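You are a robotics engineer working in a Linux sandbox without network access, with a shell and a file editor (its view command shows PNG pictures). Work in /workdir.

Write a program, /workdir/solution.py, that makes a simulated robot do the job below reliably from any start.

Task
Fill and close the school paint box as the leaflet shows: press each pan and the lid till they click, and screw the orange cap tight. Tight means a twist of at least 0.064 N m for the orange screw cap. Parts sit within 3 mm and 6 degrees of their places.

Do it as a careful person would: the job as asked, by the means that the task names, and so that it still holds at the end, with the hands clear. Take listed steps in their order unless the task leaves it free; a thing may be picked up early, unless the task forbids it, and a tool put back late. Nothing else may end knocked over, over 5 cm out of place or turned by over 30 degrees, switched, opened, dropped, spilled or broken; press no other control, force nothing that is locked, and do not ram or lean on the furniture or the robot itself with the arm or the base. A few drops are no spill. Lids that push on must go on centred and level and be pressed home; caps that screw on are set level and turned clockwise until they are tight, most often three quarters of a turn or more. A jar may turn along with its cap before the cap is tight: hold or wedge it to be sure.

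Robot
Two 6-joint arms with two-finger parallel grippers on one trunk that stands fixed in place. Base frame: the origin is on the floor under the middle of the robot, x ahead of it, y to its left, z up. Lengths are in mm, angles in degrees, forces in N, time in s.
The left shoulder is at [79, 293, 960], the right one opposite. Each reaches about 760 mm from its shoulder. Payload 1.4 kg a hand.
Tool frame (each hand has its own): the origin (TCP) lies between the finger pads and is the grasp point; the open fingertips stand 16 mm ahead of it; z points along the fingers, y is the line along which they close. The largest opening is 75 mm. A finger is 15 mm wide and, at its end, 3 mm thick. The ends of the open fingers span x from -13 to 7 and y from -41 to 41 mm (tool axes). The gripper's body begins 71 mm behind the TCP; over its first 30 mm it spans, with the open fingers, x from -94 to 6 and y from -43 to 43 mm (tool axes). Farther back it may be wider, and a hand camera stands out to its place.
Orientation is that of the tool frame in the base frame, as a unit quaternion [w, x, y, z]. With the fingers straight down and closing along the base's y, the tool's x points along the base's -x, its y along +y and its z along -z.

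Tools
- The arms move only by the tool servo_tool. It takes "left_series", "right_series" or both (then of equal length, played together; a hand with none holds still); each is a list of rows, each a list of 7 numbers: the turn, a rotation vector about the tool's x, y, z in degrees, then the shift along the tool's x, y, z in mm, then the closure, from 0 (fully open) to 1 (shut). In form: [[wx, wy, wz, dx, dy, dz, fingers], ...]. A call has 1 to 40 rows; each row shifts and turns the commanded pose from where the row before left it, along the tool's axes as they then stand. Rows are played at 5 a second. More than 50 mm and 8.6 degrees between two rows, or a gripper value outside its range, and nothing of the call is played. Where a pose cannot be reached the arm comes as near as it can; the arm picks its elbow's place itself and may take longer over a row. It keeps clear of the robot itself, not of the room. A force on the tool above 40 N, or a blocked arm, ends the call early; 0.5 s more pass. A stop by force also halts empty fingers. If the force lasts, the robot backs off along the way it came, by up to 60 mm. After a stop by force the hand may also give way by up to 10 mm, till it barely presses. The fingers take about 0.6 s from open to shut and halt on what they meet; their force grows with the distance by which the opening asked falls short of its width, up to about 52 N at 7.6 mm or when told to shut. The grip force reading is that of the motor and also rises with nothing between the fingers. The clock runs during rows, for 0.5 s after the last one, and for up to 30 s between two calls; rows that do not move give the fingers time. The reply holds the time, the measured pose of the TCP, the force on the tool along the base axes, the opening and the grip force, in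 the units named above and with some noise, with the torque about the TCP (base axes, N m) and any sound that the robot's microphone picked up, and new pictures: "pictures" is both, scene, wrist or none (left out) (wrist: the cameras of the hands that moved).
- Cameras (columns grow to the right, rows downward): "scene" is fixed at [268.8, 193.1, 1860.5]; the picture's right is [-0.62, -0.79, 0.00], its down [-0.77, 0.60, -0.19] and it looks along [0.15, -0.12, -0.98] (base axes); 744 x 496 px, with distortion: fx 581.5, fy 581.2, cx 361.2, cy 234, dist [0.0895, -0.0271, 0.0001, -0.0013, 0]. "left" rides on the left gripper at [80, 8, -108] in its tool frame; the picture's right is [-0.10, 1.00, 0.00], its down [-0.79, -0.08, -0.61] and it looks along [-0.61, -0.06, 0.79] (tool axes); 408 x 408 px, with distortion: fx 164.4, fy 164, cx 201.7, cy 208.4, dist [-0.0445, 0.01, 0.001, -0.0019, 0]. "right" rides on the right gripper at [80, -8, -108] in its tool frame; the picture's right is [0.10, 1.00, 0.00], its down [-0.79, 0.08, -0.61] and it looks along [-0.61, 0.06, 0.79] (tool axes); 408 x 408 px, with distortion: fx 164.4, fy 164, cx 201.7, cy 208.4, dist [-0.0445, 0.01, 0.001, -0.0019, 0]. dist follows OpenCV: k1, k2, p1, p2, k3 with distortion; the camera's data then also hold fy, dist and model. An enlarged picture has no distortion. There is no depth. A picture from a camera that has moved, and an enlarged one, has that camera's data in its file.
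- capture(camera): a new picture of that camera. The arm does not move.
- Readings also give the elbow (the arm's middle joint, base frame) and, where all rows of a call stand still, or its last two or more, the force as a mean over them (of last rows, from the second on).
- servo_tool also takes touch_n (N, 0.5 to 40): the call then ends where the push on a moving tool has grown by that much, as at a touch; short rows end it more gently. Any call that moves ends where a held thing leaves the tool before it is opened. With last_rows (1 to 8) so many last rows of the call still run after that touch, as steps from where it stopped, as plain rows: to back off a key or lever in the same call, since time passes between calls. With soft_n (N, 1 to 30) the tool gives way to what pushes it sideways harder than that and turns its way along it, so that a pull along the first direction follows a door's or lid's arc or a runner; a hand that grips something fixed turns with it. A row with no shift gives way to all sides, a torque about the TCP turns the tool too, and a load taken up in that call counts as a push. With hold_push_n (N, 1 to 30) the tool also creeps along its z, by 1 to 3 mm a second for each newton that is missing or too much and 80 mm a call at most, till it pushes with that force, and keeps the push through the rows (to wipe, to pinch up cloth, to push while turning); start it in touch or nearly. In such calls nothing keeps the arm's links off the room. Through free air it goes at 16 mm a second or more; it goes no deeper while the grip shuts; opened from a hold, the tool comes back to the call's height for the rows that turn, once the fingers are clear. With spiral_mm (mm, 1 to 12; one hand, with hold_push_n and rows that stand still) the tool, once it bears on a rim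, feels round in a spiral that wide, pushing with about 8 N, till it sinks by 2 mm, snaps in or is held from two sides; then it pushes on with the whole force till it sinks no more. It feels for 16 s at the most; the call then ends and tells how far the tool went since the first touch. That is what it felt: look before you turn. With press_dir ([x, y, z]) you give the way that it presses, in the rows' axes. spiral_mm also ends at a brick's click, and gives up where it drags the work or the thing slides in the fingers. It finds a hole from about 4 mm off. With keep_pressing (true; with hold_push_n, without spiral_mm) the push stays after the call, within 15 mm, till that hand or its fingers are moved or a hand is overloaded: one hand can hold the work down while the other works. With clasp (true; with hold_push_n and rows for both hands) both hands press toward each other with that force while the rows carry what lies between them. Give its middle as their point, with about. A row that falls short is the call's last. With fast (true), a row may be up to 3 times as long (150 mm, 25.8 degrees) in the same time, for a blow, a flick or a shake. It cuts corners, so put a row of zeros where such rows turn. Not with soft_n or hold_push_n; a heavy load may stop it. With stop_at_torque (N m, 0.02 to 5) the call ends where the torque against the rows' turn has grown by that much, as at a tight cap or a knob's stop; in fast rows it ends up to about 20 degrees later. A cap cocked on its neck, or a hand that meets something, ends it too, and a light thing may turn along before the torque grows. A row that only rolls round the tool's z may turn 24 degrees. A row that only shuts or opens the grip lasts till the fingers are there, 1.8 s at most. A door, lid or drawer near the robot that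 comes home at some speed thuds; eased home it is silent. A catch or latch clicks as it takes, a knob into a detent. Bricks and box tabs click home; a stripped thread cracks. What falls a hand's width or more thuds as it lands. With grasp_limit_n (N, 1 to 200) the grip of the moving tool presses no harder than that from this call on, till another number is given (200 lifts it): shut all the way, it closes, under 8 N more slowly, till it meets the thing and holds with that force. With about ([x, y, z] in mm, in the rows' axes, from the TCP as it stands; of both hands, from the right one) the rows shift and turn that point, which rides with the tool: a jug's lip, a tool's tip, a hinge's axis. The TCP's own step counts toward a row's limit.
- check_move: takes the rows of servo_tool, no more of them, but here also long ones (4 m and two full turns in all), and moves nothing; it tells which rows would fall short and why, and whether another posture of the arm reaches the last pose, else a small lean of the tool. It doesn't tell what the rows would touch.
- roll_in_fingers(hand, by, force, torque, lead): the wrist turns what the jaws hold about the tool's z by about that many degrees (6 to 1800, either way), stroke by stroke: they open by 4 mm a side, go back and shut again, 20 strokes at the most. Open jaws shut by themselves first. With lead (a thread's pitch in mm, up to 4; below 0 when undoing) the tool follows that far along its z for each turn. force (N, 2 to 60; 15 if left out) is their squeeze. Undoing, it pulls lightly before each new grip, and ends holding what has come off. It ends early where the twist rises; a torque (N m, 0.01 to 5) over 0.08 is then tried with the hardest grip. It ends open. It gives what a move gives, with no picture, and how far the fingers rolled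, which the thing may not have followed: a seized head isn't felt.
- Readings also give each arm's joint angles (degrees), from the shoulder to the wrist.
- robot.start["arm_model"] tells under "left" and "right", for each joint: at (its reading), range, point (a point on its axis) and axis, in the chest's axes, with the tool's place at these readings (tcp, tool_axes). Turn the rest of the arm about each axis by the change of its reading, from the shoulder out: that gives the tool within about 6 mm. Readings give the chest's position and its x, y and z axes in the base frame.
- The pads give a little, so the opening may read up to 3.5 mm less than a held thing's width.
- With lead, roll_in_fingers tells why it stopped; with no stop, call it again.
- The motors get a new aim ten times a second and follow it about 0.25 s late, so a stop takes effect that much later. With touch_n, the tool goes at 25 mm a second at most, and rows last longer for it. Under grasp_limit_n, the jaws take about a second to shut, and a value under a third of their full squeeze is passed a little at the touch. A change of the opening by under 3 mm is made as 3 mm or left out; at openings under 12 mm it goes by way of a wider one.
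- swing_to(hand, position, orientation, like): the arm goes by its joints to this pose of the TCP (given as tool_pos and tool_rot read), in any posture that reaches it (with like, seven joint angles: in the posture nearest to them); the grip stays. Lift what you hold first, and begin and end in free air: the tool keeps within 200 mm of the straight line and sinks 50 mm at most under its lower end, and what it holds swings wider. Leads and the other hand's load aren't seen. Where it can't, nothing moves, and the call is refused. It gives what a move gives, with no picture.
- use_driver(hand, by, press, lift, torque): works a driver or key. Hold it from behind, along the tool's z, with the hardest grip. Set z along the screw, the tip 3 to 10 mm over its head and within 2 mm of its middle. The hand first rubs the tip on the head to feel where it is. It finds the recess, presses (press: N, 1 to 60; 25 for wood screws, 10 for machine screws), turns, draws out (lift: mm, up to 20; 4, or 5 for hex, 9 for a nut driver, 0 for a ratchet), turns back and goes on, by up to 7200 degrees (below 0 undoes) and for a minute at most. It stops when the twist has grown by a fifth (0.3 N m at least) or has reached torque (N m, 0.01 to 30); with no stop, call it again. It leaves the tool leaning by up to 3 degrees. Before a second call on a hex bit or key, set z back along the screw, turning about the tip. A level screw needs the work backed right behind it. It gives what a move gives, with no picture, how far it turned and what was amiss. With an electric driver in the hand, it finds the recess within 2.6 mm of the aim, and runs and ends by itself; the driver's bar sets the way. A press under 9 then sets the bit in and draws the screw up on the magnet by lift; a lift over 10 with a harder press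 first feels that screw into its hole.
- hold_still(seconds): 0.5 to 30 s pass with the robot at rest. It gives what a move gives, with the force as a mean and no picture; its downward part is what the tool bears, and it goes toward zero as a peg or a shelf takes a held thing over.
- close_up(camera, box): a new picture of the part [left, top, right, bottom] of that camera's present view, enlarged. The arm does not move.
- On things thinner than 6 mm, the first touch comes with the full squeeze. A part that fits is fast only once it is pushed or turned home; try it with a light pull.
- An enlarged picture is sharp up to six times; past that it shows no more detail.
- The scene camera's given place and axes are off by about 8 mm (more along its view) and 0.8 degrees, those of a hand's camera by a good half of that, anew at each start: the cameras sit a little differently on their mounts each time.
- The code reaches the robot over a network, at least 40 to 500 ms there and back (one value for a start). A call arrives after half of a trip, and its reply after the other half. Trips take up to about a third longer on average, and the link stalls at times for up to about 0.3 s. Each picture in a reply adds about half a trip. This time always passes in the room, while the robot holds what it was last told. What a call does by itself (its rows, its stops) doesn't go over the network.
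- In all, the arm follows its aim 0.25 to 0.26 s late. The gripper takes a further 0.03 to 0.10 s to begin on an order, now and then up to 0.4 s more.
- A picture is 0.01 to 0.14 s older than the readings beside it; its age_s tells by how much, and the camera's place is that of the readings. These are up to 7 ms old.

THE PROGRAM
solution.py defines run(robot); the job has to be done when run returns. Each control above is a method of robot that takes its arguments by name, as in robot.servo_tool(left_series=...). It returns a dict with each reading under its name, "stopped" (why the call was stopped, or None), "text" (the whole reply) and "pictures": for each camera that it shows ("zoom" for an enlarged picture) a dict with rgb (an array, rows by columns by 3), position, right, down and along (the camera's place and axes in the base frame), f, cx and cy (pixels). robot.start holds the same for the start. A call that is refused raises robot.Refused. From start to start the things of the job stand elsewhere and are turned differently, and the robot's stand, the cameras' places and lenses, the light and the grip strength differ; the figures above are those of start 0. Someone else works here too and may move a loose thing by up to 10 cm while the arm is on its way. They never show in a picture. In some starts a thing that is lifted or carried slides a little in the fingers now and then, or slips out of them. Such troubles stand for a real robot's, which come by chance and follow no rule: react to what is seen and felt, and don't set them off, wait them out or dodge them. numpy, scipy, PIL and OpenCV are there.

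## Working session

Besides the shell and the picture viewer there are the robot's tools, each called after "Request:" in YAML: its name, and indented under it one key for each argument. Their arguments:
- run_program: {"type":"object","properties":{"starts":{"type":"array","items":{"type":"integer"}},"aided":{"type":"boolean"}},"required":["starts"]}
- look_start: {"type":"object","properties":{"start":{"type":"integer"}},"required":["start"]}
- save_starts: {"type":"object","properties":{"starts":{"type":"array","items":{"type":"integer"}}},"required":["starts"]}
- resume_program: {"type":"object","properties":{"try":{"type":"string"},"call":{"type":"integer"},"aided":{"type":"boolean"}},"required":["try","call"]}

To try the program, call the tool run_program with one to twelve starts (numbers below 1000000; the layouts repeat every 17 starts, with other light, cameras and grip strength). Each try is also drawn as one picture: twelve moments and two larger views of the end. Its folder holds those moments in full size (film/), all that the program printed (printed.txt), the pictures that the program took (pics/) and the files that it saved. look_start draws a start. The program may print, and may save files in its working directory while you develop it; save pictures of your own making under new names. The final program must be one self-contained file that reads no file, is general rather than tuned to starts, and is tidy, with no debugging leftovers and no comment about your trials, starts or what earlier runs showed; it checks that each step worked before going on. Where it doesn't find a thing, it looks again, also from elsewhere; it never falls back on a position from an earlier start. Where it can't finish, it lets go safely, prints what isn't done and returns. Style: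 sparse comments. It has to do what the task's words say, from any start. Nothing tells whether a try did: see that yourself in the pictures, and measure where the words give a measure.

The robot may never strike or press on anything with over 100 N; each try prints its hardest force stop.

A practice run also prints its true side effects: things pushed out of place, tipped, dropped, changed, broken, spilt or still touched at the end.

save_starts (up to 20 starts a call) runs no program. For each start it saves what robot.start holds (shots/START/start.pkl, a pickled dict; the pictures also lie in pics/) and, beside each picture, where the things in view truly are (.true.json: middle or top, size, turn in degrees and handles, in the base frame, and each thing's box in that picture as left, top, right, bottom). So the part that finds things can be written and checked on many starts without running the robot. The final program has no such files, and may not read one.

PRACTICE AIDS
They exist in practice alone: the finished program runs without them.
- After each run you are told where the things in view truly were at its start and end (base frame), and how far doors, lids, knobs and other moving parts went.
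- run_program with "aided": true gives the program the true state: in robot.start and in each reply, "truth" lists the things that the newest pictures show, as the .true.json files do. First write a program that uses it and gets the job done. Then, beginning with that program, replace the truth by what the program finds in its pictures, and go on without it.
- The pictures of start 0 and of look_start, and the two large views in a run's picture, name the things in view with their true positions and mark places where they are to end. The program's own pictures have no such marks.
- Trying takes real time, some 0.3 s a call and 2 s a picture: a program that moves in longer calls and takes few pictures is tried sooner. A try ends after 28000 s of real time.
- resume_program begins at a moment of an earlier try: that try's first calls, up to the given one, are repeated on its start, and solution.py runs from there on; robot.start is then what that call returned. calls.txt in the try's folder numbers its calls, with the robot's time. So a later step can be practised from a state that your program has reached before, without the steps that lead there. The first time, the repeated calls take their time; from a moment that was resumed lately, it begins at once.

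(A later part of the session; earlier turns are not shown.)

View /workdir/pics/a.png

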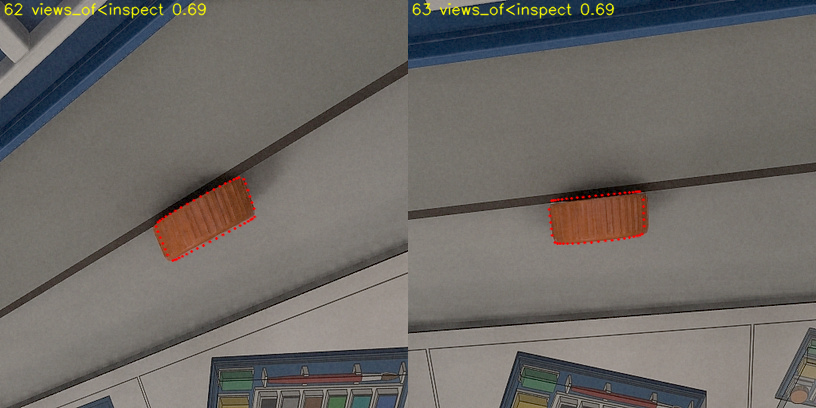

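```bash
cd /workdir && wc -l src/*.py && cat src/00_head.py src/10_geom.py src/15_calib.py src/20_view.py src/25_hand.py src/30_box.py src/35_terrain.py
```

```text
    28 src/00_head.py
   133 src/10_geom.py
   101 src/15_calib.py
   167 src/20_view.py
    40 src/25_hand.py
    61 src/30_box.py
    58 src/35_terrain.py
   216 src/40_shapes.py
   141 src/45_search.py
   147 src/46_spot.py
   251 src/50_arm.py
    96 src/55_grasp.py
    16 src/57_steps.py
   100 src/58_plan.py
   278 src/60_bench.py
   357 src/70_job.py
  2190 total
"""Fill and close the school paint box.

All work is done in the box's frame: the origin lies under the middle of the box on the
board, x points away from the robot, y to its left. Poses are 4 x 4 matrices, in mm.
"""
import collections
import contextlib
import functools
import itertools

import cv2
import numpy as np
from scipy import ndimage
from scipy.optimize import linear_sum_assignment
from scipy.spatial.transform import Rotation

X, Y, Z = np.eye(3)
DEG = np.pi / 180
HANDS = ("left", "right")
SIDE = {"left": 1, "right": -1}


class Failure(Exception):
    """The job cannot be carried on."""


class Setback(Exception):
    """A step went wrong, but can be tried again."""


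# ---------------------------------------------------------------- geometry

def unit(v):
    v = np.asarray(v, float)
    return v / np.maximum(np.linalg.norm(v, axis=-1, keepdims=True), 1e-12)


def pose(rot=None, pos=(0, 0, 0)):
    rot, pos = np.eye(3) if rot is None else np.asarray(rot), np.asarray(pos, float)
    out = np.zeros(np.broadcast_shapes(rot.shape[:-2], pos.shape[:-1]) + (4, 4))
    out[..., :3, :3], out[..., :3, 3], out[..., 3, 3] = rot, pos, 1
    return out


def rot(axis, angle):
    """Rotation matrices about one axis, by angles in radians."""
    k = np.cross(np.eye(3), unit(axis))
    a = np.asarray(angle, float)[..., None, None]
    return np.eye(3) + np.sin(a) * k + (1 - np.cos(a)) * (k @ k)


def exp(vec):
    return cv2.Rodrigues(np.asarray(vec, float))[0]


def log(mat):
    return Rotation.from_matrix(mat[..., :3, :3]).as_rotvec()


def inv(t):
    r = np.swapaxes(t[..., :3, :3], -1, -2)
    return pose(r, -(r @ t[..., :3, 3:])[..., 0])


def apply(t, pts):
    return np.asarray(pts, float) @ np.swapaxes(t[..., :3, :3], -1, -2) + t[..., None, :3, 3]


def moved(t, step):
    """The pose shifted by step[:3] and turned about its own origin by step[3:], in outer axes."""
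    step = np.r_[step, np.zeros(6 - len(step))]
    return pose(exp(step[3:]) @ t[:3, :3], t[:3, 3] + step[:3])


def raised(t, height):
    return moved(t, height * Z)


def gap(a, b):
    """The step that moves pose a to pose b."""
    turn = b[..., :3, :3] @ np.swapaxes(a[..., :3, :3], -1, -2)
    return np.concatenate([b[..., :3, 3] - a[..., :3, 3], log(turn)], -1)


def norm(v):
    return np.linalg.norm(v, axis=-1)


def sigmas(mm, degrees):
    return np.r_[np.broadcast_to(mm, 3), np.broadcast_to(degrees, 3) * DEG]


def corners(lo, hi):
    return np.array(list(itertools.product(*zip(lo, hi))), float)


# ---------------------------------------------------------------- arm kinematics

DOWN = np.diag([-1.0, 1.0, -1.0])
UPPER_ARM, FOREARM, ELBOW_BEND, WRIST = 264.0, np.hypot(245, 60), np.arctan2(60, 245), 74.0
FULL_STRETCH = UPPER_ARM + FOREARM + 1
TOOL_OFFSET = np.array([44.0, 0, 166.3])


def arm_root(hand):
    return np.array([60.0, 300.0 * SIDE[hand], 960.0])


def facing(yaw, tilt):
    """Fingers down, then leaned forward by tilt and turned by yaw (degrees)."""
    return rot(Z, np.multiply(yaw, DEG)) @ rot(Y, np.multiply(tilt, -DEG)) @ DOWN


def chain(hand, q, give=0.0):
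    """Tool pose in the base frame, with each joint's axis and a point on it.

    Near full stretch the wrist falls short of what the joints say, the more so the greater give is.
    """
    q = np.moveaxis(np.asarray(q, float), -1, 0)
    spin = rot(Z, q[0])
    out, across = spin[..., 0], spin[..., 1]

    def link(length, from_up):
        return length * (np.sin(from_up)[..., None] * out + np.cos(from_up)[..., None] * Z)

    shoulder = arm_root(hand) + 20 * out
    elbow = shoulder + link(UPPER_ARM, q[1])
    span = elbow + link(FOREARM, q[1] + q[2] - ELBOW_BEND) - shoulder
    wrist = shoulder + span - unit(span) * give ** 2 / 4 / (FULL_STRETCH - norm(span))[..., None]
    centre = wrist + link(WRIST, q[1] + q[2] + q[3])
    pitched = spin @ rot(Y, q[1] + q[2] + q[3] - np.pi)
    turn = pitched @ rot(X, q[4]) @ DOWN @ rot(Z, q[5])
    axes = np.stack([Z + 0 * out, across, across, across, pitched[..., 0], turn[..., 2]], -2)
    points = np.stack([shoulder - 20 * out, shoulder, elbow, wrist, centre, centre], -2)
    return pose(turn, centre + turn @ TOOL_OFFSET), axes, points


def jacobian(hand, q):
    tool, axes, points = chain(hand, q)
    lever = np.cross(axes, tool[..., None, :3, 3] - points)
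    return np.swapaxes(np.concatenate([lever, axes], -1), -1, -2)


def joints(hand, tool, give=0.0):
    """Joint angles for tool poses in the base frame, and how far the arm is stretched."""
    turn = tool[..., :3, :3]
    w = tool[..., :3, 3] - turn @ TOOL_OFFSET - arm_root(hand)
    spin = np.arctan2(w[..., 1], w[..., 0])
    local = rot(Z, -spin) @ turn
    pitch = np.arctan2(local[..., 0, 2], -local[..., 2, 2])
    sway = np.arcsin(np.clip(local[..., 1, 2], -1, 1))
    ahead = np.cos(pitch)[..., None] * local[..., 0, :] + np.sin(pitch)[..., None] * local[..., 2, :]
    roll = np.arctan2(ahead[..., 1], -ahead[..., 0])
    r = np.hypot(w[..., 0], w[..., 1]) - 20 - WRIST * np.sin(pitch)
    h = w[..., 2] + WRIST * np.cos(pitch)
    spare = FULL_STRETCH - np.hypot(r, h)
    stretch = FULL_STRETCH - (spare + np.sign(spare) * np.sqrt(np.maximum(spare ** 2 - give ** 2, 0))) / 2
    bend = np.arccos(np.clip((stretch ** 2 - UPPER_ARM ** 2 - FOREARM ** 2) / (2 * UPPER_ARM * FOREARM), -1, 1))
    lift = np.arctan2(r, h) - np.arctan2(FOREARM * np.sin(bend), UPPER_ARM + FOREARM * np.cos(bend))
    elbow = bend + ELBOW_BEND
    return np.stack([spin, lift, elbow, np.pi - lift - elbow - pitch, sway, roll], -1), stretch


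# ---------------------------------------------------------------- self-calibration

class Calibration:
    """Where an arm's tool and camera truly are in the box's frame, learnt from what the camera sees.

    The unknowns are the box's pose, the joints' offsets, their sag and the camera's seat.
    For fine work in one posture, a patch takes up what they leave unexplained.
    """

    SPREAD = np.r_[sigmas((30, 30, 15), (0.3, 0.3, 2)), np.multiply((0.4, 0.5, 0.5, 3, 3, 3), DEG),
                   np.multiply((0, 0.05, 0.05, 0.1, 0.1, 0), DEG / 100) + 1e-9, sigmas(4, 0.6)]
    DROOP = np.multiply((0, -0.45, 0.5, 0, 0, 0), DEG)
    SAG = np.multiply((0, 0.17, -0.1, 0.52, 0.61, 0), DEG / 100)
    LEAN = np.multiply((0, 0, 0, 0, 0.6, 0), DEG)
    PLAY = sigmas(0.8, 0.13)

    def __init__(self, hand, box, seat):
        self.hand, self.box, self.seat = hand, box, seat
        self.values, self.spread = np.zeros(24), np.diag(self.SPREAD ** 2)
        self.sightings, self.seat_info = [], np.zeros((6, 6))
        self.seat_sum, self.patch = np.zeros(6), np.eye(4)

    def slack(self, q, values):
        tool, axes, points = chain(self.hand, q)
        weight = apply(tool, [[-40.0, 0, -100]])
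        lever = (np.cross(weight - points, -Z) * axes).sum(-1)
        return self.DROOP + values[6:12] + (self.SAG + values[12:18]) * lever

    @staticmethod
    def give(values):
        return 3.5 * abs(values[9]) / DEG

    def base(self, values):
        return self.patch @ inv(moved(self.box, self.LEAN + values[:6]))

    def tool(self, q, values=None):
        values = self.values if values is None else values
        return self.base(values) @ chain(self.hand, q + self.slack(q, values), self.give(values))[0]

    def mount(self, values=None):
        return moved(self.seat, (self.values if values is None else values)[18:])

    def camera(self, q, values=None):
        return self.tool(q, values) @ self.mount(values)

    def joints(self, tool):
        """The joint readings at which the tool truly has this pose, and how much farther the arm may stretch."""
        give = self.give(self.values)
        q, stretch = joints(self.hand, inv(self.base(self.values)) @ tool, give)
        return q - self.slack(q, self.values), FULL_STRETCH - max(12, 0.8 * give) - stretch

    def slopes(self, q):
        here = self.camera(q)
        return np.stack([gap(here, self.camera(q, self.values + 1e-5 * e)) / 1e-5 for e in np.eye(24)], -1)

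    def doubt(self, q):
        """Covariance of the camera's pose at these joint readings."""
        slopes = self.slopes(q)
        return slopes @ self.spread @ slopes.T + np.diag(self.PLAY ** 2)

    def pin(self, q, camera):
        patch = camera @ inv(self.camera(q)) @ self.patch
        self.patch = pose(exp(log(patch)), patch[:3, 3])

    def unpin(self):
        self.patch = np.eye(4)

    def add_camera(self, q, camera, info):
        self.sightings.append((q, camera, np.linalg.solve(np.eye(6) + info * self.PLAY ** 2, info)))
        self.solve()

    def add_mount(self, mount, info):
        self.seat_info = self.seat_info + info
        self.seat_sum = self.seat_sum + info @ gap(self.seat, mount)
        self.solve()

    def solve(self):
        self.unpin()
        for _ in range(2 if len(self.sightings) < 8 else 1):
            info, pull = np.diag(self.SPREAD ** -2.0), -self.values / self.SPREAD ** 2
            info[18:, 18:] += self.seat_info
            pull[18:] += self.seat_sum - self.seat_info @ self.values[18:]
            if self.sightings:
                q, seen, trust = map(np.array, zip(*self.sightings))
                slopes, miss = self.slopes(q), gap(self.camera(q), seen)
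                if len(q) > 4:
                    trust = trust / (1 + np.einsum("ni,nij,nj->n", miss, trust, miss) / 30)[:, None, None]
                info += np.einsum("nia,nij,njb->ab", slopes, trust, slopes, optimize=True)
                pull += np.einsum("nia,nij,nj->a", slopes, trust, miss)
            scale = np.outer(self.SPREAD, self.SPREAD)
            self.spread = np.linalg.inv(info * scale) * scale
            self.values = self.values + self.spread @ pull


def carry_over(frm, to):
    """Turns a small step of a rigid thing, given at one point, into its step at another point."""
    out = np.eye(6)
    out[:3, 3:] = np.cross(np.eye(3), to - frm).T
    return out


# ---------------------------------------------------------------- pictures and edge fitting

class View:
    """An undistorted picture, the pose of its camera in a frame, and what is known to block the sight."""

    def __init__(self, pic, cam):
        self.rgb = cv2.GaussianBlur(pic["rgb"].astype(np.float32), (0, 0), 0.8)
        vivid = np.clip(2 * (self.rgb[..., :2].max(-1) - self.rgb[..., 2]), 0, np.ptp(self.rgb, axis=-1))
        self.layers = np.dstack([self.rgb, vivid])
        self.f, self.centre = pic["f"], np.array([pic["cx"], pic["cy"]]) - 0.5
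        self.cam, self.frame = cam, np.eye(4)
        self.clear = np.zeros(self.rgb.shape[:2], np.float32)
        self.clear[2:-2, 2:-2] = 1
        self.grain = max(0.4, 1.1 * float(np.median(abs(self.rgb[2::3, ::3] - self.rgb[:-2:3, ::3]))))

    @property
    def eye(self):
        return self.cam[:3, 3]

    def pixels(self, pts):
        local = (np.asarray(pts, float) - self.eye) @ self.cam[:3, :3]
        depth = np.maximum(local[..., 2], 1.0)
        return local[..., :2] / depth[..., None] * self.f + self.centre, depth

    def rays(self, uv):
        flat = (np.asarray(uv, float) - self.centre) / self.f
        return unit(np.concatenate([flat, np.ones_like(flat[..., :1])], -1) @ self.cam[:3, :3].T)

    def on_plane(self, uv, height):
        rays = self.rays(uv)
        return self.eye + rays * (height - self.eye[2]) / rays[..., 2:]

    @staticmethod
    def sample(image, uv):
        grid = np.clip(uv, -9, 9999).astype(np.float32).reshape(len(uv), -1, 2)
        return cv2.remap(image, grid, None, cv2.INTER_LINEAR).reshape(uv.shape[:-1] + image.shape[2:])

    def block(self, pts, margin):
        """Marks the convex hull of the points as hiding what lies behind it."""
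        uv, depth = self.pixels(pts)
        hull = cv2.convexHull(np.clip(uv, -5000, 5000).round().astype(np.int32))
        cv2.fillConvexPoly(self.clear, hull, 0)
        cv2.polylines(self.clear, [hull], True, 0, int(min(2 * margin * self.f / depth.mean(), 60)) + 1)

    def block_fingers(self, tool, opening, margin=1.0):
        for finger in apply(tool, finger_sections(opening)):
            for a, b in zip(finger, finger[1:]):
                self.block(np.r_[a, b], margin)
        self.block(apply(tool, corners((-100, -50, -120), (8, 50, -55))), margin)


class Edges:
    """Points on a model's edges, each with the edge's direction and the side that faces outward.

    sign tells what the inner side looks like: 1 brighter, -1 darker, 2 bluer, 3 more vivid, 0 just different.
    blur is how far (mm) the step may lie from the point.
    """

    TINTS = np.array([[0, 0, 0, 0], [1, 1, 1, 0], [-4.5, 0.9, 3.3, 0], [0, 0, 0, 3], [-1, -1, -1, 0]]) / 3
    FIELDS = ("points", "along", "out", "sign", "blur")

    def __init__(self, points, along, out, sign=0, blur=0.12):
        self.points = np.asarray(points, float).reshape(-1, 3)
        self.along, self.out = (np.broadcast_to(v, self.points.shape) for v in (along, out))
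        self.sign, self.blur = (np.broadcast_to(v, len(self.points)) for v in (sign, blur))

    def __len__(self):
        return len(self.points)

    def __getitem__(self, keep):
        return Edges(*(getattr(self, k)[keep] for k in self.FIELDS))

    def placed(self, t):
        return Edges(apply(t, self.points), self.along @ t[:3, :3].T, self.out @ t[:3, :3].T, self.sign, self.blur)

    @staticmethod
    def join(parts):
        return Edges(*(np.concatenate([getattr(p, k) for p in parts]) for k in Edges.FIELDS))

    @staticmethod
    def line(a, b, out, sign=0, step=3.0):
        a, b = np.asarray(a, float), np.asarray(b, float)
        n = max(1, round(float(norm(b - a)) / step))
        return Edges(a + np.outer((np.arange(n) + 0.5) / n, b - a), unit(b - a), out, sign)

    @staticmethod
    def rectangle(centre, size, sign=0, step=3.0, trim=1.0):
        sides = [(s * d * size[i] / 2, e * (size[1 - i] / 2 - trim), s * d)
                 for i, (d, e) in enumerate(((X, Y), (Y, X))) for s in (-1, 1)]
        return Edges.join([Edges.line(centre + mid - half, centre + mid + half, out, sign, step)
                           for mid, half, out in sides])


def find_steps(view, edges, reach):
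    """Looks across each edge for the best step in the picture, within reach (mm).

    Returns the edges in sight, their normals in the picture, the steps' pixels and their strength.
    """
    uv, depth = view.pixels(edges.points)
    keep = (view.sample(view.clear, uv) > 0.99) & (depth > 20) if len(edges) else np.zeros(0, bool)
    edges, uv, depth = edges[keep], uv[keep], depth[keep]
    if not len(edges):
        return edges, uv, uv, depth
    run = view.pixels(edges.points + 0.1 * edges.along)[0] - uv
    normal = unit(run) @ [[0, 1], [-1, 0]]
    normal *= np.sign(((view.pixels(edges.points + 0.1 * edges.out)[0] - uv) * normal).sum(1))[:, None]
    pitch = np.maximum(reach * view.f / depth, 2.5) / 12
    spots = uv[:, None] + (pitch[:, None] * np.arange(-12, 13))[..., None] * normal[:, None]
    half = np.maximum(pitch, 1.0)[:, None, None] * normal[:, None]
    slope = sum(view.sample(view.layers, spots + k * run[:, None] - half) -
                view.sample(view.layers, spots + k * run[:, None] + half) for k in (-7, 0, 7)) / 3
    sign = edges.sign.astype(int)[:, None]
    strength = np.where(sign == 0, norm(slope[..., :3]) / 1.5, (slope * Edges.TINTS[sign]).sum(-1))
    strength *= np.minimum(view.sample(view.clear, spots - 2 * half), view.sample(view.clear, spots + 2 * half)) > 0.99
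    peak = (strength[:, 1:-1] >= strength[:, :-2]) & (strength[:, 1:-1] > strength[:, 2:])
    best = np.argmax(peak * strength[:, 1:-1] * np.exp(-np.linspace(-1, 1, 23) ** 2), 1) + 1
    rows = np.arange(len(best))
    a, b, c = (strength[rows, best + k] for k in (-1, 0, 1))
    offset = best - 12 + np.clip(0.5 * (c - a) / np.maximum(2 * b - a - c, 1e-6), -0.5, 0.5)
    return edges, normal, uv + (offset * pitch)[:, None] * normal, np.maximum(b, 0) * peak[rows, best - 1]


class Fit:
    """A model's pose found from its edges in some views, held near a prior pose.

    model(view, pose) gives the edges in sight, in the model's own frame. Each view may be off
    sideways by about slack. info is the pictures' information matrix, support the number of edge
    points that were found where the pose puts them, and share their part of all points in sight.
    """

    def __init__(self, model, views, start, spread, reaches, prior=None, slack=1e-3, shifts=None):
        self.pose, self.shifts = start, np.zeros((len(views), 2)) if shifts is None else shifts
        prior = start if prior is None else prior
        hold = np.eye(6 + self.shifts.size) / slack ** 2
        hold[:6, :6] = np.diag(spread ** -2.0) if np.ndim(spread) == 1 else np.linalg.inv(spread)
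        for reach in reaches:
            found = [find_steps(v, model(v, self.pose).placed(self.seen_by(v, k)), reach) for k, v in enumerate(views)]
            local = [apply(inv(self.seen_by(v, k)), found[k][0].points) for k, v in enumerate(views)]
            trust = np.concatenate([f[3] ** 2 / (f[3] ** 2 + (3.5 * v.grain) ** 2) for f, v in zip(found, views)])
            for tolerance in (0.6 * reach, 0.3 * reach):
                parts = [self.linearise(v, k, local[k], found[k]) for k, v in enumerate(views)]
                miss, slopes, noise = (np.concatenate(x) for x in zip(*parts))
                weight = trust / (1 + (miss / np.maximum(tolerance, noise)) ** 2) ** 2 / noise ** 2 / 8
                info = slopes.T * weight @ slopes
                pull = slopes.T @ (weight * miss) + hold @ np.r_[gap(self.pose, prior), -self.shifts.ravel()]
                step = np.linalg.solve(info + hold, pull)
                self.pose, self.shifts = moved(self.pose, step[:6]), self.shifts + step[6:].reshape(-1, 2)
        self.info, self.spread = info[:6, :6], np.linalg.inv(info + hold)[:6, :6]
        self.support = float((trust / (1 + ((miss - slopes @ step) / (2 * noise)) ** 4)).sum())
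        self.count = len(trust)
        self.share, self.merit = self.support / max(self.count, 1), self.support - 0.4 * self.count

    def seen_by(self, view, k):
        return pose(self.pose[:3, :3], self.pose[:3, 3] + view.cam[:3, :2] @ self.shifts[k])

    def linearise(self, view, k, local, found):
        edges, normal, target, _ = found
        place = self.seen_by(view, k)
        points = apply(place, local)
        uv, depth = view.pixels(points)
        push = np.c_[normal, -((uv - view.centre) * normal).sum(1) / view.f] @ view.cam[:3, :3].T
        slopes = np.c_[push, np.cross(points - place[:3, 3], push), np.zeros((len(uv), self.shifts.size))]
        slopes[:, 6 + 2 * k:8 + 2 * k] = normal
        scale = depth / view.f
        return ((target - uv) * normal).sum(1) * scale, slopes, np.hypot(edges.blur, 0.5 * scale)


# ---------------------------------------------------------------- the gripper's shape

OPEN, TIP = 75.0, 16.0
# Cross-sections of a finger in tool axes: z, least x, greatest x, thickness.
FINGER = np.array([[16, -4.3, 5, 3.3], [9, -11.1, 5.5, 4.3], [2, -17.1, 6, 5.1], [-8, -23.8, 6.7, 6.3],
                   [-22, -32.2, 7.5, 9], [-35, -60, 8, 14], [-57, -96, 8, 21]])


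def finger_sections(opening):
    """Corner points of both fingers: side, section, corner, xyz."""
    return np.array([[corners((x0, side * opening / 2, z), (x1, side * (opening / 2 + thick), z))[::2]
                      for z, x0, x1, thick in FINGER] for side in (-1, 1)])


def finger_outline(opening):
    """The open fingers' outline as their own camera sees it."""
    lines = []
    for side, finger in zip((-1, 1), finger_sections(opening)):
        back, front = finger[:5, 0], finger[:4, 3]
        lines += [Edges.line(a, b, Z - X, -1, 2.5) for a, b in zip(back, back[1:])]
        lines += [Edges.line(a, b, side * Y, -1, 1.5) for a, b in zip(front, front[1:])]
        lines += [Edges.line(finger[0, 2], finger[0, 0], Z, -1, 1.8), Edges.line(finger[0, 2], finger[0, 3], Z, -1, 1)]
    return Edges.join(lines)


def hand_points(opening):
    """Points all over the side of the hand that comes near things: fingers, body, camera and wrist."""
    sections = finger_sections(opening)
    levels = np.r_[16:2:-3.5, 2:-22:-6, -22:-58:-11.6]
    shares = np.interp(-levels, -FINGER[:, 0], np.arange(len(FINGER)))
    low, part = np.minimum(shares.astype(int), len(FINGER) - 2), shares[:, None, None]
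    rings = sections[:, low] * (1 - part + low[:, None, None]) + sections[:, low + 1] * (part - low[:, None, None])
    flanks = (rings[:, :, :2] + rings[:, :, 2:]) / 2
    body = list(itertools.product((-96, -70, -44, -18, 8), (-46, -28, -9, 9, 28, 46), (-66,)))
    body += list(itertools.product((-96, -44, 8), (-46, 46), (-105, -165)))
    camera = list(itertools.product((30, 55, 78, 101), (-20, -7, 7, 20), (-99,)))
    camera += list(itertools.product((101,), (-20, 0, 20), (-124,)))
    return np.r_[rings.reshape(-1, 3), flanks.reshape(-1, 3), body, camera]


# ---------------------------------------------------------------- the box

PAN_ROWS, PAN_COLUMNS = (42.0, -14.0), 96.0 - 28 * np.arange(6)
PAN_SLOT = (33.0, 23.0)
FRAMES = {"well": ((39.0, -88.0, 13.1), (35.2, 35.2)),
          "dabber": ((-9.0, -88.0, 10.0), (28.0, 38.0)),
          "eraser": ((-51.0, -88.0, 9.0), (20.0, 42.0))}
BRUSH_LINE = -53.0
POSTS = [((BRUSH_LINE, y, 20.0), (16.0, 3.0)) for y in (107.5, -51.5)] + \
        [((BRUSH_LINE + side * 6.5, y, 19.0), (3.0, 6.0)) for y in (58.0, -2.0) for side in (-1, 1)]


def box_tops():
    """The top faces of the white frames, as (centre, size, 1 for a face or -1 for a hole in it)."""
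    tops = [((x, 26.0, 10.0), (39.0, 173.0), 1) for x in PAN_ROWS]
    tops += [((x, y, 10.0), PAN_SLOT, -1) for x in PAN_ROWS for y in PAN_COLUMNS]
    for centre, size in FRAMES.values():
        tops += [(centre, np.add(size, 4), 1), (centre, size, -1)]
    return [(np.array(c), np.array(s), k) for c, s, k in tops + [(c, s, 1) for c, s in POSTS]]


BOX_EDGES = Edges.join([Edges.rectangle(c, s, k, 4.0, 0.5) for c, s, k in box_tops()])
BOX_HALF = np.array([75.0, 120.0])


def over_box(point, margin=0.0):
    return bool((abs(point[:2]) < BOX_HALF + margin).all())


def grid(low, high, height, cell):
    xs, ys = np.meshgrid(np.arange(low[0], high[0], cell), np.arange(low[1], high[1], cell), indexing="ij")
    return np.stack([xs, ys, np.full(xs.shape, height)], -1)


def top_view(view, points):
    """The picture's colours at a grid of points, and where these are in sight."""
    uv, depth = view.pixels(points)
    return view.sample(view.rgb, uv), (view.sample(view.clear, uv) > 0.99) & (depth > 20)


def box_guesses(view, reach, cell):
    """Likely poses of the box within reach of where it is thought to be, by its blue and white pattern."""
    half = BOX_HALF + 15
    rgb, seen = top_view(view, grid(-half - reach, half + reach, 9, cell))
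    if not seen.any():
        return []
    blue = np.clip((rgb[..., 2] - rgb[..., 0]) / (rgb[..., 2] + rgb[..., 0] + 8), 0, 0.5)
    blue = cv2.GaussianBlur(((blue - blue[seen].mean()) * seen).astype(np.float32), (0, 0), 1)
    guesses = []
    for yaw, scale in itertools.product(np.arange(-9, 10, 3) * DEG, (0.93, 1, 1.07)):
        spots = (grid(-half, half, 0, cell) @ rot(Z, yaw))[..., :2] / scale
        pattern = (abs(spots) < BOX_HALF).all(-1).astype(np.float32)
        for centre, size, kind in box_tops():
            pattern[(abs(spots - centre[:2]) < size / 2 + kind).all(-1)] = kind < 0
        pattern = cv2.GaussianBlur(pattern, (0, 0), 2 / cell) - 0.6 * cv2.GaussianBlur(pattern, (0, 0), 12 / cell)
        match = cv2.matchTemplate(blue, (pattern - pattern.mean()) / pattern.std(), cv2.TM_CCORR)
        spot = np.r_[np.multiply(np.unravel_index(match.argmax(), match.shape), cell) - reach, 0]
        guesses.append((match.max(), pose(rot(Z, yaw), view.eye + (spot - view.eye) / scale)))
    return [guess for _, guess in sorted(guesses, key=lambda g: -g[0])[:5]]


# ---------------------------------------------------------------- what stands on the table

TABLE = -12.0
BOARD = np.array([[-155.0, -415.0], [125.0, 415.0]])


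class Terrain:
    """The height of the table and of all that is on it, on a millimetre grid."""

    LOW, SIZE = np.array([-480, -720]), np.array([800, 1440])

    def __init__(self, height=None):
        self.height = np.full(self.SIZE, TABLE, np.float32) if height is None else height

    def copy(self):
        return Terrain(self.height.copy())

    def add(self, points):
        cells = (np.asarray(points)[:, :2] - self.LOW).round().astype(np.int32)
        low, high = np.clip(cells.min(0), 0, self.SIZE), np.clip(cells.max(0) + 1, 0, self.SIZE)
        patch = self.height[low[0]:high[0], low[1]:high[1]]
        if patch.size:
            cover = cv2.fillConvexPoly(np.zeros(patch.shape, np.uint8), cv2.convexHull((cells - low)[:, ::-1].copy()), 1)
            np.maximum(patch, np.max(np.asarray(points)[:, 2]), out=patch, where=cover > 0)

    def widened(self, margin, steps=0, drop=0.0):
        """Everything grown sideways by margin, then by further steps of 2 mm that each lie lower by drop."""
        height = cv2.dilate(self.height, np.ones((2 * margin + 1,) * 2, np.uint8))
        for _ in range(steps):
            height = np.maximum(height, cv2.dilate(height, np.ones((5, 5), np.uint8)) - drop)
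        return Terrain(height)

    def at(self, points):
        cells = np.clip((points[..., :2] - self.LOW + 0.5).astype(np.int32), 0, self.SIZE - 1)
        return self.height[cells[..., 0], cells[..., 1]]

    def clearance(self, points):
        return (points[..., 2] - self.at(points)).min(-1)


def furniture(box):
    """The fixed things around the empty box, whose pose in the base frame is given."""
    terrain = Terrain()
    terrain.add(corners((*BOARD[0], 0), (*BOARD[1], 0)))
    for height in range(0, 300, 10):  # the leaflet leans back on its stand
        terrain.add(corners((150 + height / 2, -320, 0), (320, 320, height + 10)))
    terrain.add(apply(inv(box), corners((-200, -520, 0), (150, 520, 895))))  # the robot's trunk
    for hand in HANDS:
        terrain.add(apply(inv(box), arm_root(hand) + corners((-55, -55, 0), (55, 55, 80))))
    terrain.add(corners((*-BOX_HALF, 0), (*BOX_HALF, 6)))
    for side, (near, far) in itertools.product((-1, 1), (((72, -120), BOX_HALF), ((-75, 117), BOX_HALF))):
        terrain.add(corners((*near, 0), (*far, 12)) * (side, side, 1))
    for centre, size, kind in box_tops():
        if kind > 0:
            terrain.add(centre + corners((*-size / 2, 0), (*size / 2, 0)))
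    return terrain
```

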